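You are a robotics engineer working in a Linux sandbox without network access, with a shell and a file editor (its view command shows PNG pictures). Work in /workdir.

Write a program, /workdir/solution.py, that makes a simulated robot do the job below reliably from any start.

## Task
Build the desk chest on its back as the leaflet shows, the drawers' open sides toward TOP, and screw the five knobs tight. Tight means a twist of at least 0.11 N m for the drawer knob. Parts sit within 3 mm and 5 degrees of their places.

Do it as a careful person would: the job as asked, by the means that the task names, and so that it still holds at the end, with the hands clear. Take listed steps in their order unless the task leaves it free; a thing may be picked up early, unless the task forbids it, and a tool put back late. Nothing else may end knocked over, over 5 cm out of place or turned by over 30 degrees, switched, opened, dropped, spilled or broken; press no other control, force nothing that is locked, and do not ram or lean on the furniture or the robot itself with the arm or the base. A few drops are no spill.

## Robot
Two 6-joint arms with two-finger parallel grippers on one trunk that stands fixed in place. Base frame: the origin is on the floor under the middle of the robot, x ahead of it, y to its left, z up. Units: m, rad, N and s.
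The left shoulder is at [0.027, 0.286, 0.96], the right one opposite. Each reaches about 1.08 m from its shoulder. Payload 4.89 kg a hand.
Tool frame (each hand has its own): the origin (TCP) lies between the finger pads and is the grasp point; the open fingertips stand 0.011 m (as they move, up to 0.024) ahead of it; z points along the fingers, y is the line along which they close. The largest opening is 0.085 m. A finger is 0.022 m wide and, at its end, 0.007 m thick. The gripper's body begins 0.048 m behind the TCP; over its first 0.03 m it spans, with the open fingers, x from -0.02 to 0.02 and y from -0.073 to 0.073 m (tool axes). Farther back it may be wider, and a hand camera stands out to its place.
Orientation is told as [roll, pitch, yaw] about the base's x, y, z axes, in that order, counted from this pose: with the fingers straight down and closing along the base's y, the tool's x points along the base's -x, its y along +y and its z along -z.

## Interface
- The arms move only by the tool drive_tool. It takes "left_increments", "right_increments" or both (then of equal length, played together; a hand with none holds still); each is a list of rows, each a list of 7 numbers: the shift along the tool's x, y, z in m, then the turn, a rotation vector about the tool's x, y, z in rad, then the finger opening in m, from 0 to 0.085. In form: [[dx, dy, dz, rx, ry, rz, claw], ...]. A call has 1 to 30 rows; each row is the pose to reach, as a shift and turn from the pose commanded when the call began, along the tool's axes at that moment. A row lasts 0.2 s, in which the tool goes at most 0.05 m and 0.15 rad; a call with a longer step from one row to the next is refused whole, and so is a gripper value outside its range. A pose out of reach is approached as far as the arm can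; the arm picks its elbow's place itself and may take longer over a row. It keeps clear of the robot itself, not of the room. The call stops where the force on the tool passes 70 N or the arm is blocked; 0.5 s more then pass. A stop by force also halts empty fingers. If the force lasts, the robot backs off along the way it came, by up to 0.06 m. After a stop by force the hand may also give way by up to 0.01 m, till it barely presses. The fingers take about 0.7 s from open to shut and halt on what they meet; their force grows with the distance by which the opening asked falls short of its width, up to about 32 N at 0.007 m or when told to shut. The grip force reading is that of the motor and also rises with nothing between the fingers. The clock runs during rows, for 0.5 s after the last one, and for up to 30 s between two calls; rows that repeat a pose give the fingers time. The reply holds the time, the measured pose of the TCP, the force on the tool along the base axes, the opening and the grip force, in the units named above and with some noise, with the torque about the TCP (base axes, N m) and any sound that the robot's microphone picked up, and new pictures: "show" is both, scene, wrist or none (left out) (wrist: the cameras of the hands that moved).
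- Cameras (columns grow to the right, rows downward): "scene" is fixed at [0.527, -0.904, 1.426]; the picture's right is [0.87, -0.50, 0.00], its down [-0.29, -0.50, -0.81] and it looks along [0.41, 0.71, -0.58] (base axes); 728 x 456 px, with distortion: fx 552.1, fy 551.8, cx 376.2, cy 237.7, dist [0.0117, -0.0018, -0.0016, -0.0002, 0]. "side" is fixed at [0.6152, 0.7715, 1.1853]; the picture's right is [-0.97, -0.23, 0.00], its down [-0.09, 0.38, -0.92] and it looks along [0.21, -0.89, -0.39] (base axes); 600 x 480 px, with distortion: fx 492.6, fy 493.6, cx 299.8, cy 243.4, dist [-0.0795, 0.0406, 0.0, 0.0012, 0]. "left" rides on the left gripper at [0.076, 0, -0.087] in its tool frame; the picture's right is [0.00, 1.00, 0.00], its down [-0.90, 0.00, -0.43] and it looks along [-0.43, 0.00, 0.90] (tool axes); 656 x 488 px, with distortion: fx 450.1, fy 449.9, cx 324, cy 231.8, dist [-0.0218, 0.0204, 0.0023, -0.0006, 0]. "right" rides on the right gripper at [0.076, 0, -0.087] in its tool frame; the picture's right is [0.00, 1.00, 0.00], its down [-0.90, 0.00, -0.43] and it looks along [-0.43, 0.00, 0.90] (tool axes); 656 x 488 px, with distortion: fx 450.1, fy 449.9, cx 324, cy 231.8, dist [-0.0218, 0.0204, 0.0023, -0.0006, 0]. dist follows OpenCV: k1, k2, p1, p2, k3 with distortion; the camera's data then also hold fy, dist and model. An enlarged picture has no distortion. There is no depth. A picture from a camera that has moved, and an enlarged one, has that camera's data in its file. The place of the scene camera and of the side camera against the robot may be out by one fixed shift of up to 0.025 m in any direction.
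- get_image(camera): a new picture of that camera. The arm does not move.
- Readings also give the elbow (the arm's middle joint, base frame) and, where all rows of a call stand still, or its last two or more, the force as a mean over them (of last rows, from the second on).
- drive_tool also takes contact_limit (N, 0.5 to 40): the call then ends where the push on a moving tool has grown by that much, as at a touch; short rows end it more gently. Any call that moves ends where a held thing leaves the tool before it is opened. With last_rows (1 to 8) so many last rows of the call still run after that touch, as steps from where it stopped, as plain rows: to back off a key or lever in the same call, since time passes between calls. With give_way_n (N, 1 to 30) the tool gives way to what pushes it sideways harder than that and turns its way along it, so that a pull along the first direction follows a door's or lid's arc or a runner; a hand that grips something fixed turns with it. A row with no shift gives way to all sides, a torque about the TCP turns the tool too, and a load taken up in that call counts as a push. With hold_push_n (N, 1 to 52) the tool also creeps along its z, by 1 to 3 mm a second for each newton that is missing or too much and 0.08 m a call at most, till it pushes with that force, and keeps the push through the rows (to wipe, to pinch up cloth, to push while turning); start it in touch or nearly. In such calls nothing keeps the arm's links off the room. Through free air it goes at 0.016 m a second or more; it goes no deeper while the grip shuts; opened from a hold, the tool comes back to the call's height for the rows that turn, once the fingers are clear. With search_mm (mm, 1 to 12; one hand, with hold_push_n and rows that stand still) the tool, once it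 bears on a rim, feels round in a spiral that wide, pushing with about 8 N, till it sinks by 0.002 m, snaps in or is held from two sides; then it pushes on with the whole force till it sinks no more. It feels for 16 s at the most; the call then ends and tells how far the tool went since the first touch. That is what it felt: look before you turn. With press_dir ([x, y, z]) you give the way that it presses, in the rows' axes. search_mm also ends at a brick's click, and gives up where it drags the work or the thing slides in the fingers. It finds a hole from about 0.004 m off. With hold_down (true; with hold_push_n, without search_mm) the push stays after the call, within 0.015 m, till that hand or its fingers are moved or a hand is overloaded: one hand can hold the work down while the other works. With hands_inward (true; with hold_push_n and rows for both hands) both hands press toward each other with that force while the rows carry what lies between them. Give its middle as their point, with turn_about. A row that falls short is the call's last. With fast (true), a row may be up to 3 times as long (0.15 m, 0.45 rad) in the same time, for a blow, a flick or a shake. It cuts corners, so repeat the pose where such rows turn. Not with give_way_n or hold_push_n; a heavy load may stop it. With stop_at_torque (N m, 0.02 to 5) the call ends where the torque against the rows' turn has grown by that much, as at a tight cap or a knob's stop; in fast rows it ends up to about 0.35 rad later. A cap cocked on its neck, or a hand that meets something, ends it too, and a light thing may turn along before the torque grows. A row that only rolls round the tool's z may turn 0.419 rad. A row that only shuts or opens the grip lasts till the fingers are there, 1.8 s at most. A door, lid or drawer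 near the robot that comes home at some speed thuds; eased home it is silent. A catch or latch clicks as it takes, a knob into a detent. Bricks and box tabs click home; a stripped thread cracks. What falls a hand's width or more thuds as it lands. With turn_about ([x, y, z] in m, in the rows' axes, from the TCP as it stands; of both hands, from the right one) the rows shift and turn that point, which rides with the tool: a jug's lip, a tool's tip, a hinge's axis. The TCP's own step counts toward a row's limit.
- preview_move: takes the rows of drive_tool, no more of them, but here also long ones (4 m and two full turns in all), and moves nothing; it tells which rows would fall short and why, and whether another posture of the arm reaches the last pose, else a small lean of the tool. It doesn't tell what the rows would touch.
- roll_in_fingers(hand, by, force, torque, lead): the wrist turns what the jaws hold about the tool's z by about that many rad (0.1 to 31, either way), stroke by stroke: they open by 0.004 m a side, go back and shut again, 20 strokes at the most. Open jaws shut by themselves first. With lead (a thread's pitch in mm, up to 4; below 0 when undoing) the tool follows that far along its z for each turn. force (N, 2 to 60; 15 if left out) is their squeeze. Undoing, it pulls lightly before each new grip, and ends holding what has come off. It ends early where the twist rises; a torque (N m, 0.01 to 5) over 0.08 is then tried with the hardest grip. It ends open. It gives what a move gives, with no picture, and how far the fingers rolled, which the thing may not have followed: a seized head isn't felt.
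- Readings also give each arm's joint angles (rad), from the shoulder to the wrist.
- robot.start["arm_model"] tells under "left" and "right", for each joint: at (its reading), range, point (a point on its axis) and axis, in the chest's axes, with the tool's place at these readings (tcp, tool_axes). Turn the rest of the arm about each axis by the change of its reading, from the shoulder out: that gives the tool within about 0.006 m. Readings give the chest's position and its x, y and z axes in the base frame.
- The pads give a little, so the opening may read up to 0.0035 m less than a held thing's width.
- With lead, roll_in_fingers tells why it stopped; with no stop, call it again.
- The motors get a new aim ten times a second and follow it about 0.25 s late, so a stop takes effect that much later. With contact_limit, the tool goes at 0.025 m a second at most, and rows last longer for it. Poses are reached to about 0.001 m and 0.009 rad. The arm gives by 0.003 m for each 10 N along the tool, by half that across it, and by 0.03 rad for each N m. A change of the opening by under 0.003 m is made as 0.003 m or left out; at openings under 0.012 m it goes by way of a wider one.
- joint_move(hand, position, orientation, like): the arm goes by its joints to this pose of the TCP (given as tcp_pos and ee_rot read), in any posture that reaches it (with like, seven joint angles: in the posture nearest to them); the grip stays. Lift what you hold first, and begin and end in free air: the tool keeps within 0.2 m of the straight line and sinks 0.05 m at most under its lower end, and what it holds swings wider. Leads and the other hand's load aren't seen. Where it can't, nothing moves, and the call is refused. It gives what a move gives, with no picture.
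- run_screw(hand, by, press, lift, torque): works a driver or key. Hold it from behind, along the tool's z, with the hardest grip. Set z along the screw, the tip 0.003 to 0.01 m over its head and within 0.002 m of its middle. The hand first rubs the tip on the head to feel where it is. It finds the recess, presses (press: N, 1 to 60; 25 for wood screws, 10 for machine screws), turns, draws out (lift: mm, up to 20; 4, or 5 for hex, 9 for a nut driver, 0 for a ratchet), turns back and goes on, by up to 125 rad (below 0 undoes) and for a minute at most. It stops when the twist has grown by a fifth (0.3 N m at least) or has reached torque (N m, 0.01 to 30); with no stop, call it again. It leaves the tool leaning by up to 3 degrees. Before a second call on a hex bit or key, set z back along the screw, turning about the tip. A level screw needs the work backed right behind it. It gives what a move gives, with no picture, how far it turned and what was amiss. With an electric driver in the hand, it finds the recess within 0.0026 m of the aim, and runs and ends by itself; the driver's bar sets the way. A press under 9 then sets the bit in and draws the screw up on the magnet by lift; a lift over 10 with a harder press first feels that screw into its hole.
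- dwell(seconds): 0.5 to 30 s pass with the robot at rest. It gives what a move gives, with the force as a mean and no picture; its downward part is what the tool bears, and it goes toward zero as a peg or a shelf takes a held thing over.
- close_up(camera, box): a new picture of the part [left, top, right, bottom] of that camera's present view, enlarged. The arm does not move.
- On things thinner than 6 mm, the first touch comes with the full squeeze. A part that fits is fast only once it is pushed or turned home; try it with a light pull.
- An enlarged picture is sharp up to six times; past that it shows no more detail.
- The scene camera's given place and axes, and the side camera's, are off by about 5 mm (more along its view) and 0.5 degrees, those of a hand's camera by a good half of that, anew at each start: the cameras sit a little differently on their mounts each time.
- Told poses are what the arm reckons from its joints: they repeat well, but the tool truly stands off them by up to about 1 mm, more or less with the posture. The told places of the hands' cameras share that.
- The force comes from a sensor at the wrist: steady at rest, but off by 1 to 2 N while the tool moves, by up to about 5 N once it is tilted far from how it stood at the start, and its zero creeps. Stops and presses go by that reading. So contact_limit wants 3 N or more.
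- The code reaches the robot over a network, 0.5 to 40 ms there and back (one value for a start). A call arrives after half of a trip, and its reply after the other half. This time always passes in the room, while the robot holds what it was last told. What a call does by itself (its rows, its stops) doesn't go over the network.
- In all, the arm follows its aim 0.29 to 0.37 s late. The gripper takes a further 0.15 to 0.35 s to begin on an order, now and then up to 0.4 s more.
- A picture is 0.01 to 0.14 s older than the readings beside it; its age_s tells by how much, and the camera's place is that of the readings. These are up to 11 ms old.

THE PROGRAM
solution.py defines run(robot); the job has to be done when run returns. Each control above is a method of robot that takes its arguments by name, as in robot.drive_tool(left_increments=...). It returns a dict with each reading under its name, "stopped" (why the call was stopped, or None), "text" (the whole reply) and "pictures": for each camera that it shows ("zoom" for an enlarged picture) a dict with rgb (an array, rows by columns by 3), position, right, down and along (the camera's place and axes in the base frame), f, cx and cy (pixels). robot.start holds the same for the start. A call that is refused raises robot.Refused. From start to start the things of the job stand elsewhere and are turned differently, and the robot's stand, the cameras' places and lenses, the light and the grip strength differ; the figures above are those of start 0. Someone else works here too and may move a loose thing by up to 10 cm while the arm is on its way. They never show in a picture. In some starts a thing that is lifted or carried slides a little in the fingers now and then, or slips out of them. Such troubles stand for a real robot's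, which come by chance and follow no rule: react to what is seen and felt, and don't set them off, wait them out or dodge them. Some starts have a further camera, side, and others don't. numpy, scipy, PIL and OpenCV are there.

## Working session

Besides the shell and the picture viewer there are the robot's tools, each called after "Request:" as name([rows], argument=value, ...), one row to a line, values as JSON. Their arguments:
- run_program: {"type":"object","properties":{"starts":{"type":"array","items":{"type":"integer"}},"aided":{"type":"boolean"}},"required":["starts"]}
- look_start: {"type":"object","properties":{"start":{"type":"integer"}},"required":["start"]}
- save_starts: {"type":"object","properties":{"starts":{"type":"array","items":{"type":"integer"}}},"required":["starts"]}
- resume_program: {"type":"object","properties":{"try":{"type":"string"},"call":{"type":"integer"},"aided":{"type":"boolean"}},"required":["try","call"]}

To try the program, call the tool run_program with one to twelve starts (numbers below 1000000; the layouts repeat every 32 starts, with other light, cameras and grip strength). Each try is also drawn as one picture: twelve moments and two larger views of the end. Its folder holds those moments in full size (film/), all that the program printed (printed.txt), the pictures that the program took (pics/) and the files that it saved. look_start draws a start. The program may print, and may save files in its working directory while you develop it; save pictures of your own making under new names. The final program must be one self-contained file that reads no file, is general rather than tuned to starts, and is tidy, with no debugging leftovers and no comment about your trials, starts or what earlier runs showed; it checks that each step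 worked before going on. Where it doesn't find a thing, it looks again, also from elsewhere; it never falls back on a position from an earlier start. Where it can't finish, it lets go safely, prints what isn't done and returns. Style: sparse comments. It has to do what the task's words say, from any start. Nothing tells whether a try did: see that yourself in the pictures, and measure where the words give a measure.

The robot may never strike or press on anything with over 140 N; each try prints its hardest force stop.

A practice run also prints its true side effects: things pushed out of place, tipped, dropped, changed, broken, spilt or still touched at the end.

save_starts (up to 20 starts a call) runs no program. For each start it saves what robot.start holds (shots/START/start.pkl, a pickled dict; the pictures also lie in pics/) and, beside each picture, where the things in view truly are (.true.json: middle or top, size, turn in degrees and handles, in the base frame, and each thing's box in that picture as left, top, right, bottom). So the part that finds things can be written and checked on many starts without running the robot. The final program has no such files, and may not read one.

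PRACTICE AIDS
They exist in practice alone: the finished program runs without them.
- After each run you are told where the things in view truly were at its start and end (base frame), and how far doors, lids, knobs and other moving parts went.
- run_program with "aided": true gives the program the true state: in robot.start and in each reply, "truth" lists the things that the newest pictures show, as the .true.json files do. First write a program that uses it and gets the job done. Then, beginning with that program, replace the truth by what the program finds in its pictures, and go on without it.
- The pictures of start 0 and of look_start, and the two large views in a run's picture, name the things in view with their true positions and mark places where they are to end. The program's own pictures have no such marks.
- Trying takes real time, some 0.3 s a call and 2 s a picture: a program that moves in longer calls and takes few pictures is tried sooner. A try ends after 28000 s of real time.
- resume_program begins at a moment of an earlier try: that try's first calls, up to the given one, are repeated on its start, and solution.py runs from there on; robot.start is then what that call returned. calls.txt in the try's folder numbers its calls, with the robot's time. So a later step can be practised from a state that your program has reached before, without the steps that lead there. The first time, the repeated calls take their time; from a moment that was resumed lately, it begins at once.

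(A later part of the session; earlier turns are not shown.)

```bash
cd /workdir && cat src/b_shapes.py src/e_station.py
```

```text
# ---------------------------------------------------------------- the shapes of the things

HALF_TURNS = frame(turn=PI * np.array([0 * X, X, Y, Z]))
SPINS = upright(0 * Z, np.arange(36) * PI / 18)
PANEL_TOP, RACK_TOP, RIM = 0.010, 0.018, 0.095
KNOB_WIDTH, STUD, DRAWER_HEIGHT = 0.023, 0.009, 0.085


def edge_points(a, b, one, other, spacing=0.004):
    """Points along an edge, each with the edge's direction and the normals of its two faces."""
    a, b = np.array(a, float), np.array(b, float)
    count = max(1, round(norm(b - a) / spacing))
    return [(a + (b - a) * (k + 0.5) / count, unit(b - a), one, other) for k in range(count)]


def prism_edges(outline, bottom, top, spacing=0.004):
    """The edges of an upright prism on an anticlockwise outline, without the hollow upright ones."""
    points = vectors(*np.transpose(outline), 0)
    outward = unit(np.cross(np.roll(points, -1, 0) - points, Z))
    edges = []
    for a, b, before, out in zip(points, np.roll(points, -1, 0), np.roll(outward, 1, 0), outward):
        edges += edge_points(a + top * Z, b + top * Z, out, Z, spacing)
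        edges += edge_points(a + bottom * Z, b + bottom * Z, out, -Z, spacing)
        if np.cross(before, out)[2] > 0.5:
            edges += edge_points(a + bottom * Z, a + top * Z, before, out, spacing)
    return edges


def rectangle(length, width):
    return np.array([(-1, -1), (1, -1), (1, 1), (-1, 1)]) * (length / 2, width / 2)


def notches(places, y, mouth, bottom, depth):
    """Corners of notches in a face at y, in anticlockwise order."""
    way = -np.sign(y)
    return [(x + way * dx / 2, y + way * dy) for x in sorted(places, reverse=y > 0)
            for dx, dy in ((-mouth, 0), (-bottom, depth), (bottom, depth), (mouth, 0))]


def tongue(x, thickness, root):
    """Corners of a board's end at x with its dovetail, in anticlockwise order."""
    way = np.sign(x)
    half = [(0, thickness), (0, root), (0.006, root + 0.002)]
    return ([(x + way * dx, -way * dy / 2) for dx, dy in half] + [(x + way * dx, way * dy / 2) for dx, dy in half[::-1]])


def face_points(box, faces=(X, -X, Y, -Y, Z, -Z)):
    """Points on faces of a box, in the form of points on edges."""
    grids = [[[way] if way else np.linspace(-1, 1, 3 + 2 * int(half / 0.03) + 2)[1:-1] for way, half in zip(face, box.half)]
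             for face in faces]
    return np.array([(point, face, face, face) for face, grid in zip(faces, grids)
                     for point in carry(box.pose, table(*grid) * box.half)])


def pale(red, yellow):
    """Like the next two, it takes hues as measured against those of the back panel."""
    return (red > -0.13) & (red < 0.08 + 0.6 * yellow) & (red > 0.4 * yellow - 0.13)


def brown(red, yellow):
    return (red > -0.1) & (red > 0.02 + 0.55 * yellow)


def brass(red, yellow):
    return (yellow > 0.28) & (red < 0.5 * yellow - 0.08)


class Shape:
    """A kind of thing, in a frame at its middle with z up as it stands in the chest."""

    def __init__(self, name, body, edges, turns=(0,), solids=None, guide=0.085, skin=None):
        self.name, self.body, self.guide = name, body, guide
        self.skin = skin or {pale: face_points(body)}
        self.edges, self.turns, self.solids = np.array(edges), HALF_TURNS[list(turns)], solids or [body]
        self.variants = HALF_TURNS[{1: [0, 1, 2, 3], 2: [0, 3], 4: [0]}[len(turns)]]
        self.height = 2 * body.half[2]
        self.core = carry(body.pose, table(*(np.linspace(-1, 1, 2 + int(half / 0.012)) * max(half - 0.004, 0.001)
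                                             for half in body.half)))

    def boxes(self, T):
        return [Box(T @ box.pose, box.half) for box in self.solids]


def prism(name, outline, length, width, height, turns, guide=0.085, tint=pale):
    body = block(length, (-width / 2, width / 2), (-height / 2, height / 2))
    return Shape(name, body, prism_edges(outline, -height / 2, height / 2), turns, None, guide, {tint: face_points(body)})


def board(name, front, back):
    outline = (notches(back, -0.006, 0.011, 0.011, 0.003) + tongue(0.1165, 0.012, 0.008)
               + notches(front, 0.006, 0.011, 0.011, 0.003) + tongue(-0.1165, 0.012, 0.008))
    return prism(name, outline, (-0.1165, 0.1165), 0.012, 0.085, (0, 2))


def drawer(name, length):
    """The front is up and the open side toward -y."""
    x, y, z, front, wall = length / 2, 0.025, DRAWER_HEIGHT / 2, DRAWER_HEIGHT / 2 - 0.010, 0.005
    edges = prism_edges(rectangle(length, 2 * y), -z, z)
    ring = vectors(*rectangle(length, 2 * y).T, front)
    for a, b, out in zip(ring, np.roll(ring, -1, 0), (-Y, X, Y, -X)):
        edges += edge_points(a, b, out, out)
    mouth = [(wall - x, -y, front), (wall - x, -y, wall - z), (x - wall, -y, wall - z), (x - wall, -y, front)]
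    for a, b in zip(mouth, mouth[1:]):
        edges += edge_points(a, b, -Y, -Y)
    solids = [block((-x, x), (-y, y), (front, z)), block((-x, x), (y - wall, y), (-z, z)),
              block((-x, x), (-y, y), (-z, wall - z)), block((-x, wall - x), (-y, y), (-z, z)),
              block((x - wall, x), (-y, y), (-z, z)), block((-0.003, 0.003), (-0.003, 0.003), (z, z + STUD))]
    skin = {brown: face_points(solids[0]), pale: face_points(block((-x, x), (-y, y), (-z, front)), (X, -X, Y, -Y, -Z))}
    return Shape(name, block((-x, x), (-y, y), (-z, z)), edges, solids=solids, skin=skin)


def knob():
    profile = np.array([(3, -11.5), (8.5, -11.5), (8.5, -8), (6, -3), (11.5, -0.5), (11.5, 7.7), (7.9, 11.8), (0, 11.8)]) / 1000
    normals = unit(np.diff(profile, axis=0)[:, ::-1] * (1, -1))
    edges = []
    for k, angle in itertools.product((0, 1, 2, 4, 5, 6), np.arange(0, 2 * PI, PI / 12)):
        spin = np.array([(math.cos(angle), math.sin(angle), 0), Z])
        edges.append((profile[k] @ spin, np.cross(Z, spin[0]), normals[max(k - 1, 0)] @ spin, normals[k] @ spin))
    solids = [block((-0.0105, 0.0105), (-0.0105, 0.0105), (-0.0005, 0.010)), block((-0.006, 0.006), (-0.006, 0.006), (-0.0115, 0))]
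    return Shape("knob", block(*[(-0.0115, 0.0115)] * 3), edges, solids=solids, guide=STUD,
                 skin={brass: np.array([(point, Z, Z, -Z) for point in table(*[(-0.006, 0, 0.006)] * 2, (-0.007, 0.004))])})


def pads():
    """The outline of the open pads as the hand's camera sees it, in the tool frame."""
    x, inner, outer, tip = 0.0097, OPEN / 2, 0.0507, 0.0106
    lines = np.array([((x, outer, tip - 0.007), (x, outer, tip)), ((x, outer, tip), (x, inner + 0.0015, tip)),
                      ((x - 0.001, inner, tip), (0.002 - x, inner, tip)), ((-x, inner, tip - 0.002), (-x, inner, tip - 0.03))])
    edges = [point for a, b in np.r_[lines, lines * (1, -1, 1)] for point in edge_points(a, b, X, X, 0.001)]
    return Shape("pads", block((-x, x), (-outer, outer), (tip - 0.03, tip)), edges)


SLOTS = (-0.069, -0.006, 0.057)
SIDE = prism("side", [(-0.0825, -0.007), *tongue(0.0765, 0.014, 0.007), *notches(SLOTS, 0.007, 0.009, 0.011, 0.0065),
                      (-0.0825, 0.007)], (-0.0825, 0.0765), 0.014, 0.090, (0,), guide=0.005)
FLOOR, TOP, SHELF = board("floor", [0], []), board("top", [], [-0.0405, 0.0405]), board("shelf", [-0.0405, 0.0405], [0])
DIVIDER = prism("divider", rectangle(0.056, 0.010), (-0.028, 0.028), 0.010, 0.085, (0, 1, 2, 3))
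FOOT = prism("foot", [*rectangle(0.0194, 0.0274), (-0.0097, 0.004), (-0.0035, 0.005), (-0.0035, -0.005), (-0.0097, -0.004)],
             (-0.010, 0.010), 0.028, 0.085, (0, 1), tint=brown)
SMALL, WIDE, KNOB, PADS = drawer("small drawer", 0.070), drawer("wide drawer", 0.110), knob(), pads()
LEAFLET = prism("leaflet", rectangle(0.42, 0.002), (-0.21, 0.21), 0.002, 0.297, (0,))
BOARDS, DRAWERS = (FLOOR, TOP, SHELF), (SMALL, WIDE)

BENCH = block((-0.25, 0.45), (-0.65, 0.6), (-0.05, 0))
FIXTURES = [BENCH, block((-0.0907, 0.0963), (-0.14, 0.14), (0, PANEL_TOP)), block((-0.111, 0.117), (-0.048, 0.048), (0, PANEL_TOP)),
            block((-0.043, 0.033), (-0.16, 0.16), (0, PANEL_TOP)), block((-0.203, 0.14), (0.187, 0.453), (0, RACK_TOP))]


# ---------------------------------------------------------------- the station

SCREWS = np.array([(-0.0048 + a * 0.028, b * 0.1506, 0.0096) for a in (-1, 1) for b in (-1, 1)]
                  + [(0.0028 + a * 0.1041, b * 0.038, 0.0096) for a in (-1, 1) for b in (-1, 1)]
                  + [(-0.0148, 0.197, 0.0185), (-0.0148, 0.443, 0.0185), (-0.1928, 0.197, 0.0185)])


def spot_station(view):
    """Where the back panel lies between its red stops, with the rack to its left; a pose and a score."""
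    step = 0.003
    grid = level_grid((0, 0, PANEL_TOP), (0.45, 0.6), step)
    seen = view.shows(grid)
    rgb = view.colours(grid)
    picture = np.dstack([np.clip(redness(rgb), -0.1, 0.3) * 3, np.log(rgb[..., 0] + 20) * 0.5]).astype(np.float32)
    picture[~seen] = np.median(picture[seen], 0)
    best = (0, None)
    for yaw in np.arange(-0.4, 0.41, 0.025):
        x, y, _ = np.moveaxis(carry(upright((0, 0, 0), -yaw), level_grid((0, 0, 0), (0.14, 0.21), step)), -1, 0)
        model = np.zeros(x.shape + (2,), np.float32)
        model[(abs(x - 0.0028) < 0.114) & (abs(y) < 0.048)] = (1, 0.15)
        model[(abs(x + 0.0048) < 0.038) & (abs(y) < 0.16)] = (1, 0.15)
        model[(abs(x - 0.0028) < 0.0935) & (abs(y) < 0.14)] = (0.35, 0.45)
        model[(x < 0.145) & (y > 0.185)] = (1, 0)
        scores = cv2.matchTemplate(picture, model, cv2.TM_CCOEFF_NORMED)
        i, j = np.unravel_index(scores.argmax(), scores.shape)
        if scores[i, j] > best[0]:
            best = scores[i, j], upright((*grid[i + x.shape[0] // 2, j + x.shape[1] // 2, :2], 0), yaw)
    return best


def find_screw(view, spot, within):
    """The pixel of a grey screw head on red near the spot, if one shows."""
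    if not view.shows(spot, 12):
        return None
    step = 0.00025
    grid = level_grid(spot, within + 0.006, step)
    red = redness(view.colours(grid))
    radius = norm(level_grid((0, 0, 0), 0.006, step), axis=-1)
    ring, head = (radius > 0.004) & (radius < 0.0058), radius < 0.0032
    scores = cv2.filter2D(red, -1, (ring / ring.sum() - head / head.sum()).astype(np.float32))
    scores[norm(grid - spot, axis=-1) > within] = 0
    if scores.max() < 0.1:
        return None
    centre = grid[np.unravel_index(scores.argmax(), scores.shape)]
    for _ in range(4):
        radius = norm(grid - centre, axis=-1)
        around = red[(radius > 0.0045) & (radius < 0.006)]
        contrast = np.median(around) - np.median(red[radius < 0.0025])
        if around.std() >= 0.25 * contrast:
            return None
        weights = np.clip(((np.median(around) - red) / contrast - 0.25) * 2, 0, 1) * (radius < 0.005)
        centre = np.tensordot(weights, grid, 2) / weights.sum()
    return view.project(centre)


def tool_offset(views):
    """How the tool truly stands off its told pose, as the open pads show it in the mean of the pictures."""
    view = copy.copy(views[-1])
    view.rgb, view.fingers = np.mean([view.rgb for view in views], 0), 0 * view.fingers
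    scene = Scene([view], [])
    T, = scene.best(PADS.edges[::2], view.tool @ frame(table(*[np.arange(-4, 5) * 0.0012] * 3)), 1)
    T = scene.refine(PADS, T, (0.003,) * 3 + (0,) * 3, slacks=(4, 3, 2, 1.5))
    return inv(view.tool) @ T if scene.match(PADS.edges, T) > 0.5 else np.eye(4)


def fit_frames(arm, views, within):
    """Fits the station's pose and the camera's seat on the hand to the screws. Gives the count of good ones."""
    sightings = []
    for view in views:
        found = [(screw, find_screw(view, screw, within)) for screw in SCREWS]
        found = [pair for pair in found if pair[1] is not None]
        if found:
            sightings.append((view, *map(np.array, zip(*found))))
    if not sightings:
        return 0
    start = np.r_[place(arm.mount), turn_of(arm.mount), place(arm.station), turn_of(arm.station)]
    usual = np.r_[np.zeros(6), start[6:9], 0, 0, start[11]]
    spread = np.array([0.004] * 3 + [0.006] * 3 + [0.03, 0.03, 0.01, 0.002, 0.002, 0.05])

    def misses(p):
        mount, back = frame(p[:3], p[3:6]), inv(frame(p[6:9], p[9:]))
        errors = [view.project(screws, back @ view.told @ mount) - pixels for view, screws, pixels in sightings]
        return np.r_[np.concatenate(errors).ravel(), 0.5 * (p - usual) / spread]

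    fit = least_squares(misses, start, x_scale=0.001, loss="soft_l1", f_scale=0.5)
    arm.mount, arm.station = frame(fit.x[:3], fit.x[3:6]), frame(fit.x[6:9], fit.x[9:])
    for view in views:
        view.locate(arm)
    return int(np.sum(norm(fit.fun[:-12].reshape(-1, 2), axis=1) < 1))


def colour_cast(views):
    """The hues of the bare back panel."""
    panel = level_grid(PANEL_TOP * Z, (0.07, 0.1), 0.02)
    rgb = np.concatenate([view.colours(panel[view.shows(panel)]) for view in views])
    return np.median(views[0].hues(rgb[rgb[:, 0] <= max(245, np.median(rgb[:, 0]))]), 1)
```

```bash
cd /workdir && cat src/c_vision.py
```

```text
# ---------------------------------------------------------------- pictures

BINS = 8


def redness(rgb):
    return (rgb[..., 0] - rgb[..., 1]) / (rgb[..., 0] + rgb[..., 1] + 10)


def yellowness(rgb):
    return (rgb[..., 1] - rgb[..., 2]) / (rgb[..., 1] + rgb[..., 2] + 10)


def sample(image, pixels):
    flat = pixels.reshape(-1, 2).astype(np.float32)
    rows = np.resize(flat, (len(flat) // 512 + 1, 512, 2))
    values = cv2.remap(image, rows[..., 0], rows[..., 1], cv2.INTER_LINEAR, borderMode=cv2.BORDER_REPLICATE)
    return values.reshape(-1, *image.shape[2:])[:len(flat)].reshape(pixels.shape[:-1] + image.shape[2:])


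def told_pose(picture):
    axes = np.stack([picture["right"], picture["down"], picture["along"]], 1)
    return frame(picture["position"], Rotation.from_matrix(axes).as_rotvec())


class View:
    """A hand camera's picture, without distortion, and the poses of camera and tool in the station frame."""

    def __init__(self, picture, arm):
        self.focal = np.array([picture["f"], picture.get("fy", picture["f"])])
        self.middle = np.array([picture["cx"], picture["cy"]])
        self.size = np.array(picture["rgb"].shape[1::-1])
        lens = np.c_[np.r_[np.diag(self.focal), [[0, 0]]], [*self.middle, 1]]
        maps = cv2.initUndistortRectifyMap(lens, np.array(picture.get("dist", [0.0] * 5)), None, lens, self.size, cv2.CV_32F)
        self.rgb = cv2.remap(picture["rgb"].astype(np.float32), *maps, cv2.INTER_CUBIC, borderMode=cv2.BORDER_REPLICATE).clip(0)
        self.told, self.cast = told_pose(picture), arm.cast
        self.locate(arm)
        self.fingers = np.zeros(self.size[::-1], np.uint8)
        self.hide(self.tool, arm.gap)

    def hide(self, hand, gap):
        """Marks what a hand at that pose covers."""
        centres, radii = hand_balls(gap)
        for centre, radius in zip(carry(hand, centres[:-4]), radii):
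            depth = (centre - self.eye) @ self.pose[:3, 2]
            if depth > 0.02:
                cv2.circle(self.fingers, self.project(centre).astype(int).tolist(), int((radius + 0.003) / depth * self.focal[0]), 1, -1)

    def locate(self, arm):
        self.pose = inv(arm.station) @ self.told @ arm.mount
        self.tool = inv(arm.station) @ self.told @ inv(arm.camera)

    @property
    def eye(self):
        return place(self.pose)

    def project(self, points, pose=None):
        pose = self.pose if pose is None else pose
        local = (np.asarray(points, float) - place(pose)) @ pose[:3, :3]
        return local[..., :2] / np.maximum(local[..., 2:], 1e-3) * self.focal + self.middle

    def rays(self, pixels):
        return vectors(*np.moveaxis((pixels - self.middle) / self.focal, -1, 0), 1) @ self.pose[:3, :3].T

    def shows(self, points, border=3):
        pixels = self.project(points)
        return np.all((pixels >= border) & (pixels < self.size - border), -1) & (sample(self.fingers, pixels) == 0)

    def colours(self, points):
        return sample(self.rgb, self.project(points))

    def hues(self, rgb):
        """How much redder and how much yellower than the back panel the colours are."""
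        return np.moveaxis(-np.diff(np.log(rgb + 5)) - self.cast, -1, 0)

    @cached_property
    def tones(self):
        """Brightness and two colour differences, on a logarithmic scale."""
        return np.log(self.rgb + 20) @ np.float32([[1 / 3, 1, 0.5], [1 / 3, -1, 0.5], [1 / 3, 0, -1]])

    @cached_property
    def contrast(self):
        """The strength of an edge at each pixel, from 0 to 255, for each direction that it may run in."""
        x, y = np.meshgrid(*[np.arange(-5, 6)] * 2)
        layers = []
        for angle in np.arange(BINS) * PI / BINS:
            along, across = x * math.cos(angle) + y * math.sin(angle), y * math.cos(angle) - x * math.sin(angle)
            kernel = across * np.exp(-across ** 2 / 1.8 - along ** 2 / 10)
            layers.append(norm(cv2.filter2D(self.tones, -1, kernel * 2 / abs(kernel).sum()), axis=-1))
        layers = np.array(layers)
        layers *= np.clip(4 * layers / (layers.max(0) + 1e-6) - 2.4, 0, 1)
        return (255 * layers / (layers + 0.08)).astype(np.uint8)

    @cached_property
    def ridges(self):
        """The same, on the middle lines of the edges alone."""
        layers = []
        for k, layer in enumerate(self.contrast):
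            across = [(1, 0), (1, -1), (0, 1), (1, 1)][round(k * 4 / BINS) % 4]
            beside = [np.roll(layer, np.multiply(across, way), (0, 1)) for way in (-1, 1)]
            layers.append(layer * (layer >= np.maximum(*beside)))
        return np.array(layers)

    @cached_property
    def segments(self):
        """The ends of the straight edges in the picture."""
        found = [cv2.createLineSegmentDetector().detect(np.clip(128 + 110 * (layer - np.median(layer)), 0, 255).astype(np.uint8))[0]
                 for layer in np.moveaxis(self.tones, -1, 0)[:2]]
        ends = np.concatenate([lines.reshape(-1, 2, 2) for lines in found if lines is not None] + [np.zeros((0, 2, 2))])
        return ends[norm(ends[:, 1] - ends[:, 0], axis=1) > 12]


def direction_bin(along):
    return np.rint(np.arctan2(along[..., 1], along[..., 0]) * (BINS / PI)).astype(int) % BINS


class Sight:
    """A view together with what is known to stand in it, which hides other things and accounts for edges."""

    def __init__(self, view, known):
        self.view = view
        self.depth = np.full(view.fingers[::2, ::2].shape, np.inf)
        rays = view.rays(vectors(*np.indices(self.depth.shape)[::-1]) * 2 + 0.5)
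        for box in FIXTURES[1:] + [box for shape, T in known for box in shape.boxes(T)]:
            pixels = np.clip(view.project(corners(box)) / 2, 0, view.size // 2).astype(int)
            window = tuple(slice(low, high + 1) for low, high in zip(pixels.min(0)[::-1], pixels.max(0)[::-1]))
            self.depth[window] = np.minimum(self.depth[window], ray_hits(box, view.eye, rays[window]))
        self.depth[view.fingers[::2, ::2] > 0] = -1
        self.depth[:2], self.depth[-2:], self.depth[:, :2], self.depth[:, -2:] = -1, -1, -1, -1
        self.taken = np.zeros(view.contrast.shape, np.uint8)
        for shape, T in known:
            pixels, along, seen = self.trace(shape.edges, T)
            for pixel, way in zip(pixels[seen], along[seen]):
                for k in direction_bin(way) + np.array([-1, 0, 1]):
                    cv2.line(self.taken[k % BINS], *np.rint([pixel - 2 * way, pixel + 2 * way]).astype(int).tolist(), 1, 3)

    def lookup(self, image, pixels, *layer):
        column, row = np.moveaxis(np.clip(np.rint(pixels), 0, np.array(image.shape[:-3:-1]) - 1).astype(int), -1, 0)
        return image[(*layer, row, column)]

    def in_front(self, pixels, depths):
        return (depths < self.lookup(self.depth, pixels / 2 - 0.25) + 0.004) & (depths > 0.02)

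    def trace(self, edges, T):
        """Pixels of the edges' points, the way that a millimetre of edge runs there, and which points show."""
        view = self.view
        relative = inv(view.pose) @ T
        local, ways = carry(relative, edges[:, 0]), edges[:, 1] @ np.swapaxes(relative[..., :3, :3], -1, -2)
        depths = np.maximum(local[..., 2:], 1e-3)
        flat = local[..., :2] / depths
        pixels = flat * view.focal + view.middle
        along = (ways[..., :2] - flat * ways[..., 2:]) / depths * (view.focal / 1000)
        eye = np.einsum("...j,...jk->...k", view.eye - place(T), T[..., :3, :3])
        facing = np.maximum(*(eye @ edges[:, k].T - np.sum(edges[:, 0] * edges[:, k], -1) for k in (2, 3)))
        return pixels, along, (facing > 0.04 * depths[..., 0]) & self.in_front(pixels, depths[..., 0])

    def spread(self, slack):
        """How well an edge that nothing known accounts for lies near each pixel, from 0 to 255."""
        fresh = (self.view.ridges >> self.taken).reshape(-1, self.view.size[0])
        wide = [cv2.dilate(fresh, cv2.getStructuringElement(cv2.MORPH_ELLIPSE, (2 * r + 1,) * 2)) for r in (slack - 1, slack)]
        return (wide[0] // 2 + wide[1] // 2).reshape(self.taken.shape)

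    @cached_property
    def loose(self):
        return self.spread(3)

    @cached_property
    def tight(self):
        return self.spread(2)


class Scene:
    """Finds shapes in several views."""

    def __init__(self, views, known):
        self.sights = [Sight(view, known) for view in views]
        self.solids = FIXTURES[:-1] + [box for shape, T in known for box in shape.boxes(T)]

    def tally(self, edges, poses, maps="tight"):
        """For each pose, how much of the edges lies on edges in the pictures, and how much of them shows."""
        total, count = np.zeros((2,) + poses.shape[:-2])
        for sight in self.sights:
            pixels, along, seen = sight.trace(edges, poses)
            weights = seen * np.minimum(norm(along, axis=-1), 1) / len(edges) / len(self.sights)
            total += np.sum(sight.lookup(getattr(sight, maps), pixels, direction_bin(along)) * weights, -1) / 255
            count += weights.sum(-1)
        return total, count

    def match(self, edges, poses, maps="tight"):
        total, count = self.tally(edges, poses, maps)
        return total / (count + 0.04)

    def tinted(self, shape, T):
        """The share of the shape's surface that has the right colour, for the worst of its colours."""
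        shares = []
        for tint, points in shape.skin.items():
            right = [True, True]
            for sight in self.sights:
                pixels, _, seen = sight.trace(points, T)
                rgb = sample(sight.view.rgb, pixels[seen])
                right.extend(tint(*sight.view.hues(rgb[rgb[:, 0] < 245])))
            shares.append(np.mean(right))
        return min(shares)

    def score(self, shape, T):
        return self.match(shape.edges, T) * min(1, 0.4 + 0.75 * self.tinted(shape, T))

    def best(self, edges, poses, count, maps="loose"):
        scores = np.concatenate([self.match(edges, part, maps) for part in np.array_split(poses, len(poses) // 2000 + 1)])
        return poses[np.argsort(-scores)[:count]]

    def refine(self, shape, T, freedom=(0.004,) * 3 + (0.05,) * 3, axes=np.eye(4), slacks=(5, 4, 3, 2, 1.5, 1.5)):
        """Draws the pose onto the nearest edges. The freedom is that of shifts and turns in axes fixed to the shape."""
        moved = np.zeros(6)
        for slack in slacks:
            offsets, rows, pivot = np.arange(-slack - 1, slack + 1.1, 0.5), [], T @ axes
            for sight in self.sights:
                view = sight.view
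                pixels, along, seen = sight.trace(shape.edges, T)
                if not seen.any():
                    continue
                points, pixels, along = carry(T, shape.edges[seen, 0]), pixels[seen], along[seen]
                across = unit(along[:, ::-1] * (1, -1))
                spots = pixels[:, None] + offsets[:, None] * across[:, None]
                spots[..., 1] += direction_bin(along)[:, None] * view.size[1]
                profile = sample(view.contrast.reshape(-1, view.size[0]), spots) / 255
                left, here, right = profile[:, :-4], profile[:, 2:-2], profile[:, 4:]
                merit = here * (here >= profile[:, 1:-3]) * (here > profile[:, 3:-1]) * np.exp(-0.5 * (offsets[2:-2] / slack) ** 2)
                at = np.arange(len(points)), merit.argmax(1)
                miss = offsets[2:-2][at[1]] + np.clip((right - left)[at] / (4 * here - 2 * left - 2 * right + 1e-6)[at], -0.5, 0.5)
                pull = vectors(*(across * view.focal).T, -np.sum(across * (pixels - view.middle), 1))
                pull = pull @ view.pose[:3, :3].T / ((points - view.eye) @ view.pose[:3, 2])[:, None] @ pivot[:3, :3]
                rows.append(np.c_[pull, np.cross(carry(inv(pivot), points), pull), miss, merit[at] ** 2])
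            if not rows:
                break
            slopes, misses, merits = np.split(np.concatenate(rows), [6, 7], 1)
            stiffness, step = 4 / np.square(np.maximum(freedom, 1e-6)), np.zeros((6, 1))
            for width in (2, 0.7, 0.4, 0.3):
                weighted = slopes * merits / (1 + ((misses - slopes @ step) / (width * slack)) ** 2) ** 2
                step = np.linalg.solve(weighted.T @ slopes + np.diag(stiffness), weighted.T @ misses - (stiffness * moved)[:, None])
            moved += step[:, 0]
            T = pivot @ frame(*step.reshape(2, 3)) @ inv(axes)
        return T

    def lines(self, centre, reach, count):
        """Straight edges in space, near the centre, on which the views agree."""
        sides = []
        for sight in self.sights:
            ends = sight.view.segments
            middles, bins = ends.mean(1), direction_bin(ends[:, 1] - ends[:, 0])
            rays = unit(sight.view.rays(ends))
            near = norm(np.cross(centre - sight.view.eye, unit(rays.sum(1))), axis=1) < reach + 0.05
            keep = near & (sight.lookup(sight.taken, middles, bins) == 0) & (sight.lookup(sight.depth, middles / 2) > 0)
            sides.append((sight.view.eye, rays[keep], unit(np.cross(rays[keep, 0], rays[keep, 1]))))
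        found = [np.zeros((0, 2, 3))]
        for (eye, rays, planes), (other_eye, other_rays, other_planes) in itertools.permutations(sides, 2):
            lengths = (other_planes @ (other_eye - eye)) / (rays @ other_planes.T + 1e-9)
            ends = np.swapaxes(eye + lengths[..., None] * rays[:, :, None], 1, 2)
            inside = (norm(ends.mean(2) - centre, axis=-1) < reach) & (ends[..., 2].min(-1) > -0.004)
            mine, theirs = np.nonzero(inside & (abs(planes @ other_planes.T) < 0.97) & (ends[..., 2].max(-1) < 0.22))
            ends = ends[mine, theirs]
            aim, span = unit(ends.mean(1) - other_eye), other_rays[theirs]
            found.append(ends[np.sum((aim - span[:, 0]) * (aim - span[:, 1]), 1) < 0])
        ends = np.concatenate(found)
        points = ends[:, :1] + np.linspace(0.1, 0.9, 6)[:, None] * (ends[:, 1:] - ends[:, :1])
        free = clearance(points[:, ::5, None], 0, self.solids + FIXTURES[-1:], 0.005).max(1) > 0.004
        ends, points, support = ends[free], points[free], np.zeros(free.sum())
        for sight in self.sights:
            pixels = sight.view.project(points)
            seen = sight.in_front(pixels, (points - sight.view.eye) @ sight.view.pose[:3, 2])
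            values = sight.lookup(sight.tight, pixels, direction_bin(pixels[:, -1] - pixels[:, 0])[:, None]) / 255
            support += np.mean((np.minimum(values, 0.6) - 0.2) * seen, 1)
        lengths = norm(ends[:, 1] - ends[:, 0], axis=1)
        worth, lines = (support - 0.7) * np.sqrt(lengths) * (lengths < 0.26), []
        while len(lines) < count and len(worth) and worth.max() > 0:
            lines.append(ends[worth.argmax()])
            worth[np.minimum(*(norm(ends - line, axis=-1).max(1) for line in (lines[-1], lines[-1][::-1]))) < 0.008] = 0
        return lines

    def fits(self, shape, poses):
        """Whether the shape would be clear of what is known."""
        return clearance(carry(poses, shape.core), 0, self.solids, 0.001) > -0.002

    def box_poses(self, shape, lines):
        """Poses of the shape's body with a corner at the end of a line and an edge along it."""
        poses, spin = [np.zeros((0, 4, 4))], frame(turn=np.arange(0, 2 * PI, 0.06)[:, None] * X)
        for a, b in lines + [line[::-1] for line in lines]:
            along = unit(b - a)
            side = unit(np.cross(along, Z if abs(along[2]) < 0.9 else X))
            corner = np.r_[np.c_[along, side, np.cross(along, side), a], [[0, 0, 0, 1]]]
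            for order in itertools.permutations(range(3)):
                half = shape.body.half[list(order)]
                if 0.5 * half[0] < norm(b - a) < 2 * half[0] + 0.008:
                    inner = frame(half)
                    inner[:3, :3] = np.eye(3)[list(order)] * np.linalg.det(np.eye(3)[list(order)])
                    poses.append(corner @ spin @ inner)
        return np.concatenate(poses)

    def box_candidates(self, shape, lines):
        half = shape.body.half
        outline = np.array(prism_edges(rectangle(*2 * half[:2]), -half[2], half[2], half.max() / 3))
        poses = self.box_poses(shape, lines)
        poses = self.best(outline, poses[place(poses)[:, 2] - abs(poses[:, 2, :3]) @ half > -0.005], 1500)
        poses = poses[self.fits(shape, poses @ inv(shape.body.pose))][:500]
        return (poses[:, None] @ shape.variants @ inv(shape.body.pose)).reshape(-1, 4, 4)

    def standing_drawers(self, shape, centre, reach):
        """Places where a brown front of that size lies at the height of a standing drawer."""
        step, (length, width, height) = 0.002, shape.body.half
        grid = level_grid((*centre[:2], DRAWER_HEIGHT - 0.002), reach, step)
        total, seen = np.zeros((2,) + grid.shape[:2], np.float32)
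        for sight in self.sights:
            rgb, shown = sight.view.colours(grid), sight.view.shows(grid)
            total += np.clip((redness(rgb) - 0.6 * yellowness(rgb)) / 0.08, -0.2, 1) * shown
            seen += shown
        yaws, scores = np.arange(0, PI, PI / 36), []
        for yaw in yaws:
            x, y, _ = abs(np.moveaxis(carry(upright(0 * Z, -yaw), level_grid(0 * Z, 0.075, step)), -1, 0))
            beyond = np.maximum(x - length, y - width)
            rim, ring = (beyond > -0.010) & (beyond < -0.001), (beyond > 0.003) & (beyond < 0.011)
            parts = [(0.5, beyond < 0), (0.5, rim), (-0.5, ring & (x > length)), (-0.5, ring & (y > width))]
            scores.append(cv2.filter2D(total / np.maximum(seen, 1), -1, sum(weight * mask / mask.sum() for weight, mask in parts)))
        spots, yaws = grid.reshape(-1, 3) * (1, 1, 0) + height * Z, yaws[np.argmax(scores, 0)].ravel()
        return [upright(spots[k], yaws[k]) for k in peaks((np.max(scores, 0) * (seen > 0)).ravel(), spots, 0.3, 0.05)]

    def brass_spots(self, centre, reach, top=0.125):
        """Places that look like brass in all views."""
        x, y = (np.arange(-r, r + 0.001, 0.005) for r in np.broadcast_to(reach, 2))
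        spots = table(centre[0] + x, centre[1] + y, np.arange(0.0115, top, 0.005))
        votes, seen = np.zeros((2, len(spots)))
        for sight in self.sights:
            view = sight.view
            shiny = np.float32(brass(*view.hues(view.rgb)) | (view.rgb[..., 1] > 250))
            pixels = view.project(spots)
            shown = sight.in_front(pixels, (spots - view.eye) @ view.pose[:3, 2])
            blob = cv2.GaussianBlur(shiny, (0, 0), 5) - 0.7 * cv2.blur(shiny, (70, 70))
            votes, seen = votes + sight.lookup(blob, pixels) * shown, seen + shown
        votes = votes / (seen + 0.7) * (clearance(spots[:, None], 0.007, self.solids, 0.001) > 0)
        return spots[list(itertools.islice(peaks(votes, spots, 0.2, 0.018), 10))]

    def knob_at(self, spot):
        """The pose of a knob near the spot: standing, on its head or lying, unless it is clearly none of these."""
        fits, shifts = [], frame(spot + table(*[(-0.003, 0, 0.003)] * 3))[:, None]
        for tilts, give in ((0,), 0), ((PI,), 0), ((1.33,), 0), (np.arange(1, 12) * PI / 12, 0.2):
            attitudes = [upright(0 * Z, yaw) @ frame(turn=tilt * Y) for tilt in tilts
                         for yaw in np.linspace(0, 2 * PI, 1 + round(24 * math.sin(tilt)), False)]
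            for T in distinct(KNOB, self.best(KNOB.edges[::2], (shifts @ attitudes).reshape(-1, 4, 4), 100), 3):
                freedom = (0.004,) * 3 + (give, give, 0.2 * (len(attitudes) > 1))
                T = self.refine(KNOB, T, freedom, level_axes(T), (4, 3, 2, 1.5))
                fits.append((self.score(KNOB, T) - 0.3 * give, T))
        T = max(fits, key=lambda fit: fit[0])[1]
        return T @ upright(0 * Z, math.atan2(T[2, 1], T[2, 0]))

    def variant(self, shape, T):
        """The best fit among the ways that the shape can lie in the box that it fills at T."""
        poses = [self.refine(shape, T @ shape.body.pose @ turn @ inv(shape.body.pose), slacks=(3, 2, 1.5, 1.5))
                 for turn in shape.variants]
        total, count = self.tally(shape.edges, np.array(poses))
        return poses[np.argmax(total * [min(1, 0.4 + 0.75 * self.tinted(shape, T)) for T in poses] - 0.35 * count)]

    def open_side(self, shape, T):
        """Counts the views that show a standing drawer open toward its -y, less those that show it open toward its +y."""
        votes, (length, width, top) = 0, shape.body.half
        middle, under = np.linspace(-1, 1, 15) * (length - 0.012), top - np.linspace(0.014, 0.022, 5)
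        for sight in self.sights:
            eye = carry(inv(T), sight.view.eye)
            side, rim = np.sign(eye[1]), length - np.array([0.002, 0.003])
            patches = [carry(T, table(x, side * width, z)) for x, z in
                       ((middle, under), (middle, top - np.array([0.004, 0.005, 0.006])), (rim, under), (-rim, under))]
            points = np.concatenate(patches)
            if abs(eye[1]) > 0.3 * norm(eye) and sight.in_front(sight.view.project(points), (points - sight.view.eye) @ sight.view.pose[:3, 2]).all():
                inside, front, *rims = (math.log(np.median(sight.view.colours(patch)[:, 1]) + 5) for patch in patches)
                votes -= side * (inside - min(rims) < -0.3 and inside - front < 0.75)
                votes += side * (inside - min(rims) > -0.12 and inside - front > 0.8)
        return votes

    def ranked(self, shape, poses):
        return sorted([(self.score(shape, T), T) for T in poses if self.fits(shape, T)], key=lambda pair: -pair[0])

    def search(self, shape, centre, reach, count=10):
        """Likely poses of the shape near the centre, each with its score, the best first."""
        if shape is KNOB:
            return self.ranked(KNOB, map(self.knob_at, self.brass_spots(centre, reach)))
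        poses = self.box_candidates(shape, self.lines(centre, reach, 5 * count))
        poses = distinct(shape, self.best(shape.edges[::3], poses, len(poses)), count)
        return self.ranked(shape, [self.variant(shape, self.refine(shape, T)) for T in poses])


def level_axes(T):
    """Axes in the frame of T that are those of the station."""
    return inv(T) @ frame(place(T))


def peaks(scores, places, least, apart):
    scores = scores.copy()
    while scores.max() > least:
        best = scores.argmax()
        yield best
        scores[norm(places - places[best], axis=-1) < apart] = least


def distinct(shape, poses, count):
    """The first few of the poses that are not nearly the same as one before them."""
    chosen = []
    while len(poses) and len(chosen) < count:
        chosen.append(poses[0])
        relative, half = inv(poses[0]) @ poses, shape.body.half
        swing = 0.012 * norm(relative[:, :3, 2] - Z, axis=1) if shape is KNOB else abs(abs(relative[:, :3, :3]) @ half - half).max(1)
        poses = poses[norm(place(relative), axis=1) + swing > 0.008]
    return chosen


def find_stud(view, front, within=0.004):
    """The foot of a grey stud near that point of a drawer's front, if one shows."""
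    step = 0.00025
    grid = level_grid(front + STUD / 2 * Z, within + 0.009, step)
    if not view.shows(grid[::8, ::8]).all():
        return None
    rgb = view.colours(grid)
    warmth = (rgb[..., 0] - rgb[..., 2]) / (rgb[..., 0] + rgb[..., 2] + 10)
    sight = front - view.eye
    lean, at = sight[:2] / sight[2] * STUD / 2, level_grid(0 * Z, 0.009, step)[..., :2]
    radius = norm(at - np.clip(at @ lean / (lean @ lean + 1e-12), -1, 1)[..., None] * lean, axis=-1)
    stud, ring = radius < 0.0029, (radius > 0.0031) & (radius < 0.005)
    scores = cv2.filter2D(warmth, -1, (ring / ring.sum() - stud / stud.sum()).astype(np.float32))
    scores[norm((grid - front)[..., :2], axis=-1) > within] = 0
    return grid[np.unravel_index(scores.argmax(), scores.shape)] - STUD / 2 * Z if scores.max() > 0.1 else None


def find_leaflet(views):
    """Finds the foot of the leaflet, then its sides."""
    scene, edges = Scene(views, []), LEAFLET.edges
    stance = frame(turn=0.52 * Y) @ upright(LEAFLET.body.half * Z, PI / 2)
    foot = edges[(edges[:, 0, 2] < -0.148) & (abs(edges[:, 0, 0]) < 0.12) & (edges[:, 0, 1] > 0)][::3]
    x, yaw = table(np.arange(0.11, 0.27, 0.0015), np.arange(-0.3, 0.3, 0.01)).T
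    T, = scene.best(foot, upright(vectors(x, 0.08, 0), yaw) @ stance, 1)
    T, = scene.best(edges[(edges[:, 1, 2] == 1)][::3], T @ frame(np.arange(-0.2, 0.2, 0.001)[:, None] * X), 1)
    return scene.refine(LEAFLET, T)
```

```bash
cd /workdir && cat src/f_plan.py
```

```text
# ---------------------------------------------------------------- holds and plans

PAD = table(np.linspace(-0.009, 0.009, 5), 0, -np.arange(0.0015, 0.036, 0.004))
QUARTER_TURNS = frame(turn=PI / 2 * np.array([0 * X, X, -X, Y, -Y, 2 * X]))
EXTRA_MOVE = 1.0

Grip = namedtuple("Grip", "arm pose hold width tool")
Plan = namedtuple("Plan", "cost take put seat meeting", defaults=(None, None))


class Holds(namedtuple("Holds", "pose width lever cost")):
    """Poses of the tool on a shape; the lever leads from the pads to the shape's middle, in the tool's axes."""

    def some(self, index):
        return Holds(*(field[index] for field in self))

    def varied(self, costs, count):
        """The cheapest holds, none much like another."""
        costs, chosen = costs.copy(), []
        while len(chosen) < count and costs.min() < np.inf:
            chosen.append(costs.argmin())
            costs[norm(self.pose - self.pose[chosen[-1]], axis=1) @ (2, 0, 6, 60) < 1] = np.inf
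        return np.array(chosen, int)


def holds_at(poses, width, touches, costs):
    levers = -np.einsum("...j,...jk->...k", touches, poses[:, :3, :3])
    return Holds(poses, np.full(len(poses), width), levers, costs + np.zeros(len(poses)))


def pinches(shape, box, axis):
    """The holds with the pads on the two faces of the box that lie across the axis."""
    axes = box.pose.copy()
    axes[:3, :3] = np.roll(axes[:3, :3], 1 - axis, 1)
    half = np.roll(box.half, 1 - axis)
    width, steps = 2 * half[1], np.clip(half / 5, 0.002, 0.02)
    u, v = (step * np.arange(-n, n + 1) for step, n in zip(steps[::2], ((half + 0.008) // steps)[::2]))
    u, v, angle, flip = table(u, v, np.arange(48) * PI / 24, (0, PI)).T
    tips = axes @ frame(vectors(u, 0, v), vectors(0, angle, 0)) @ upright(0 * Z, flip)
    centres, radii = hand_balls(width, SLACK)
    tips = tips[clearance(carry(backed(tips, fingertip(width)), centres), radii, shape.solids, 0.01) > min(0.002, (OPEN - width) / 2 - 0.001)]
    touching = [clearance(carry(tips, PAD + way * (half[1] - 0.001) * Y)[..., None, :], 0, shape.solids, 0.001) < 0 for way in (-1, 1)]
    share = np.sqrt(touching[0].mean(1) * touching[1].mean(1))
    keep = share > 0.06
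    weights = (touching[0] | touching[1])[keep, :, None]
    touches = np.sum(carry(tips[keep], PAD) * weights, 1) / weights.sum(1)
    return holds_at(backed(tips[keep], fingertip(width)), width, touches, 0.15 / share[keep] + 2 * (width > OPEN - SLACK) + 0.5 * (box is not shape.body))


def stud_holds():
    """A corner of each pad on the stud of a drawer."""
    yaw, pitch = table(np.arange(24) * PI / 12, np.r_[-11:-3, 4:12] / 10).T
    corner = vectors(0.0025 * (1 / np.tan(pitch) - np.tan(pitch)), 0, DRAWER_HEIGHT / 2 + 0.001)
    poses = upright(0 * Z, yaw) @ tool(corner, 0, pitch) @ frame(vectors(0.011 * np.sign(pitch), 0, -fingertip(0.006)))
    return holds_at(poses, 0.006, DRAWER_HEIGHT / 2 * Z, 2)


def knob_hold(pitch, aside=0.0, bite=0.006):
    return tool(0.0035 * Z, 0, pitch) @ frame(vectors(aside, 0, bite - fingertip(KNOB_WIDTH)))


@lru_cache
def holds_of(shape):
    if shape is KNOB:
        pitch, aside, bite = table(np.arange(-31, 32) / 10, np.arange(-2, 3) * 0.003, (0.004, 0.006, 0.009)).T
        return holds_at(knob_hold(pitch, aside, bite), KNOB_WIDTH, 0.0035 * Z, 100 * abs(aside) + 0.3 * (bite != 0.006))
    groups = [pinches(shape, shape.body, axis) for axis in range(3) if 2 * shape.body.half[axis] < OPEN + 1e-6]
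    if shape in DRAWERS:
        groups += [pinches(shape, wall, wall.half.argmin()) for wall in shape.solids[:-1] if wall.half.argmin() != 1] + [stud_holds()]
    return Holds(*map(np.concatenate, zip(*groups)))


def effort(tools, levers, room):
    """The cost of a tilted hand, a low camera, a load off its middle and little room."""
    overhang = norm(np.einsum("...jk,...k->...j", tools[..., :2, :3], levers), axis=-1)
    tilt = np.arccos(np.clip(-tools[..., 2, 2], -1, 1))
    costs = tilt ** 2 + np.minimum(tools[..., 2, 0], 0) ** 2 + 150 * overhang ** 2 + 0.0012 / np.clip(room, 0.001, 0.02)
    return np.where(room > 0.0012, costs, np.inf)


@lru_cache
def rests_of(shape):
    """The poses in which the shape can be set down, and what each hold costs in each of them on an open bench."""
    holds, poses, costs = holds_of(shape), [], []
    centres, radii = hand_balls(holds.width, SLACK)
    for turn in QUARTER_TURNS:
        size = abs(turn[:3, :3]) @ shape.body.half
        T = shifted(turn, z=size[2])
        if size[2] < 9 * size.min() and min(corners(box)[:, 2].min() for box in shape.boxes(T)) > -0.001:
            tools = T @ holds.pose
            room = np.min(carry(tools, centres)[..., 2] - radii, 1)
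            poses.append(T)
            costs.append(effort(tools, holds.lever, room * (tools[:, 2, 2] < -0.25)) + 0.04 * size[2] / size.min())
    return np.array(poses), np.array(costs)


def raised(tools, by):
    return shifted(tools, z=np.maximum(by, 0.16 - tools[..., 2, 3]))


def leaning(tools, lean):
    """The tool's poses on a board that is tipped toward the robot, to be within reach."""
    tipped = frame(turn=-lean * Y) @ tools
    tipped[..., :3, 3] = place(tools) - 0.04 * lean * X
    return tipped


def strain(arm, tools, holds, boxes, lift=0.0, fall=0.0):
    """What it costs the arm to work at each pose; the load may be let go as far over its place as it may fall."""
    costs = np.full(tools.shape[:-2], np.inf)
    at = np.array(np.nonzero(tools[..., 2, 2] < 0.1))
    T = tools[tuple(at)]
    spare = np.minimum.reduce([arm.spare(T), arm.spare(raised(backed(T), 0)), arm.spare(shifted(T, z=lift))])
    at, T, spare = at[:, spare > 0.005], T[spare > 0.005], spare[spare > 0.005]
    centres, radii = arm.balls(T, holds.width[at[-1]], SLACK)
    rise = headroom(centres, radii, boxes, 0.003, 0.004, fall) if fall > 0.004 else np.zeros(len(T))
    room = clearance(centres + rise[:, None, None] * Z, radii, boxes, 0.02) * (rise <= fall)
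    shun = sum(3 * (norm(T - tried, axis=1) @ (1, 0, 3, 50) < 1) for tried in arm.failed)
    costs[tuple(at)] = effort(T, holds.lever[at[-1]], room) + 0.004 / spare + 0.02 * arm.posture(T)[1] ** 2 + 8 * rise + shun
    return costs


def ready(shape, T):
    """Drawers and knobs go in only from where they stand upright, as only then are they seen well enough."""
    return T[..., 2, 2] > (0.97 if shape is KNOB or shape in DRAWERS else -2)


class Planner:
    """Chooses how to get a thing into one of the seats: at once, from hand to hand, or by way of a free spot."""

    def __init__(self, bench, thing, seats):
        self.bench, self.thing, self.seats = bench, thing, seats
        self.shape, self.holds, self.boxes = thing.shape, holds_of(thing.shape), bench.boxes(thing)
        self.takes = {arm: self.ways_to_take(arm) for arm in bench.arms}
        self.puts = {arm: np.array([self.put_costs(arm, seat) + 0.3 * rank for rank, seat in enumerate(seats)]) for arm in bench.arms}

    def ways_to_take(self, arm):
        """For each hold: the cost, the thing's pose in the likeness that suits best, and the tool's pose."""
        poses = self.thing.pose @ (SPINS if self.shape is KNOB else self.shape.turns)
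        tools = poses[:, None] @ self.holds.pose
        turned_over = 0.5 * (np.arange(len(poses))[:, None] > 0) * (self.shape is not KNOB)
        costs = strain(arm, tools, self.holds, self.boxes, 0.04) + turned_over
        if self.shape in BOARDS and abs(self.thing.pose[0, 1]) > 0.95:
            for lean in np.arange(0.04, 0.3, 0.03):
                if costs.min() > 2 + 20 * lean:
                    tipped = leaning(poses[:, None] @ self.holds.pose, lean)
                    others = strain(arm, tipped, self.holds, self.boxes, 0.04) + turned_over + 20 * lean
                    tools[others < costs], costs = tipped[others < costs], np.minimum(others, costs)
        best = costs.argmin(0), np.arange(costs.shape[1])
        return costs[best] + self.holds.cost, poses[best[0]], tools[best]

    def put_costs(self, arm, seat):
        if self.shape is not KNOB:
            tools = seat.pose @ self.holds.pose
            costs = strain(arm, tools, self.holds, self.boxes, self.shape.guide + 0.025, self.shape.guide / 3)
            slack_grip = 160 * self.shape.body.half.max() * self.holds.cost ** 2
            return np.where((tools[:, 2, 2] < -0.4) & (self.holds.width > 0.008), costs + slack_grip, np.inf)
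        costs = np.full(len(self.holds.cost), np.inf)
        for k in np.nonzero((self.holds.cost == 0) & (self.holds.pose[:, 2, 2] < -0.69) & (self.holds.pose[:, 0, 2] >= 0))[0]:
            low, high = sweep(arm, seat.pose, self.holds.pose[k], self.boxes)
            if high - low > 1.2:
                costs[k] = 1.5 / (high - low)
        return costs

    def take(self, arm, k):
        _, poses, tools = self.takes[arm]
        return Grip(arm, poses[k], self.holds.pose[k], self.holds.width[k], tools[k])

    def grip_at(self, arm, k, pose):
        return Grip(arm, pose, self.holds.pose[k], self.holds.width[k], pose @ self.holds.pose[k])

    def direct(self):
        for arm in self.bench.arms:
            costs = self.takes[arm][0] + self.puts[arm]
            n, k = np.unravel_index(costs.argmin(), costs.shape)
            if ready(self.shape, self.thing.pose):
                yield Plan(costs[n, k], self.take(arm, k), self.grip_at(arm, k, self.seats[n].pose), self.seats[n])

    def by_way_of_bench(self):
        holds, (rests, rest_costs) = self.holds, rests_of(self.shape)
        puts = {arm: costs.min(0) + holds.cost for arm, costs in self.puts.items()}
        last = np.where(ready(self.shape, rests), np.min(rest_costs + np.minimum(*puts.values()), 1), np.inf)
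        to_come = np.minimum(last, 20)
        for _ in range(3):
            to_come = np.minimum(to_come, [np.min(costs + rest_costs + holds.cost + to_come[:, None]) + EXTRA_MOVE for costs in rest_costs])
        options = [(self.takes[arm][0] + rest_costs[n] + to_come[n], arm, n) for arm in self.bench.arms for n in range(len(rests))]
        for hoped, arm, n in sorted(options, key=lambda option: option[0].min())[:4]:
            first = holds.varied(hoped, 5)
            poses, costs = self.bench.free_spots(self.thing, rests[n])
            if not len(first) or not len(poses):
                continue
            costs = costs[:, None] + strain(arm, poses[:, None] @ holds.pose[first], holds.some(first), self.boxes, 0.04) + self.takes[arm][0][first]
            poses, costs = poses[costs.min(1) < np.inf], costs[costs.min(1) < np.inf]
            after = np.full(len(poses), 30 if last[n] <= to_come[n] else to_come[n], float)
            for other, put in puts.items():
                second = holds.varied(rest_costs[n] + put, 8)
                if len(second) and last[n] <= to_come[n]:
                    again = strain(other, poses[:, None] @ holds.pose[second], holds.some(second), self.boxes, 0.04) + put[second]
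                    after = np.minimum(after, again.min(1))
            if len(poses):
                costs += after[:, None] + EXTRA_MOVE
                spot, k = np.unravel_index(costs.argmin(), costs.shape)
                yield Plan(costs[spot, k], self.take(arm, first[k]), self.grip_at(arm, first[k], poses[spot]))

    def hand_to_hand(self):
        holds, middle = self.holds, np.mean([arm.base for arm in self.bench.arms], 0)
        x, z, yaw, tilt = table((0.58, 0.66), (0.13, 0.17, 0.21), np.arange(8) * PI / 4, (0, 0.8, -0.8)).T
        meetings = upright(vectors(middle[0] + x, middle[1], z), yaw) @ frame(turn=vectors(tilt, 0, 0))
        meetings = meetings[clearance(carry(meetings, self.shape.core), 0, self.boxes) > 0.03]
        for giver, taker in itertools.permutations(self.bench.arms):
            puts = self.puts[taker].min(0) + holds.cost
            first, second = holds.varied(self.takes[giver][0], 12), holds.varied(puts, 60)
            if not (len(first) and len(second) and len(meetings)):
                continue
            tools = meetings[:, None] @ holds.pose[first], meetings[:, None] @ holds.pose[second]
            gives = strain(giver, tools[0], holds.some(first), self.boxes) + self.takes[giver][0][first]
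            gets = strain(taker, tools[1], holds.some(second), self.boxes) + puts[second]
            costs = gives[:, :, None] + gets[:, None] + 10 * meetings[:, 2, 3, None, None]
            for m, a, b in np.transpose(np.unravel_index(np.argsort(costs, None)[:20000], costs.shape)):
                if costs[m, a, b] == np.inf:
                    break
                one, radii = giver.balls(tools[0][m, a], holds.width[first[a]], 0.02)
                other, _ = taker.balls(tools[1][m, b], holds.width[second[b]], 0.02)
                apart = norm(one[:, None] - other, axis=-1) - radii[:, None] - radii
                if apart.min() > 0.02 and giver.side * (one[-3, 1] - other[-3, 1]) > 0.25:
                    seat = self.seats[self.puts[taker][:, second[b]].argmin()]
                    yield Plan(costs[m, a, b] + EXTRA_MOVE, self.take(giver, first[a]), self.grip_at(taker, second[b], seat.pose), seat, meetings[m])
                    break

    def best(self, aside=False):
        plans = []
        for ways, enough in [(self.by_way_of_bench, 0)] if aside else [(self.direct, 4), (self.by_way_of_bench, 9), (self.hand_to_hand, 0)]:
            if ways != self.hand_to_hand or self.shape is SIDE or self.shape in BOARDS:
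                plans += [plan for plan in ways() if plan.cost < np.inf]
            if any(plan.cost < enough for plan in plans):
                break
        return min(plans, key=lambda plan: plan.cost, default=None)


def sweep(arm, seat, hold, boxes):
    """The widest range of yaws through which the hand can turn a knob that sits there."""
    yaws = arm.heading(place(seat)) + np.arange(-2.7, 2.71, 0.15)
    tools = upright(place(seat), yaws) @ hold
    free = (np.minimum(arm.spare(tools), arm.spare(shifted(tools, z=0.03))) > 0.01) & (arm.room(tools, KNOB_WIDTH, boxes, SLACK) > 0.002)
    run = max((list(run) for able, run in itertools.groupby(range(len(yaws)), free.__getitem__) if able), key=len, default=[0])
    return yaws[run[0]], yaws[run[-1]]
```

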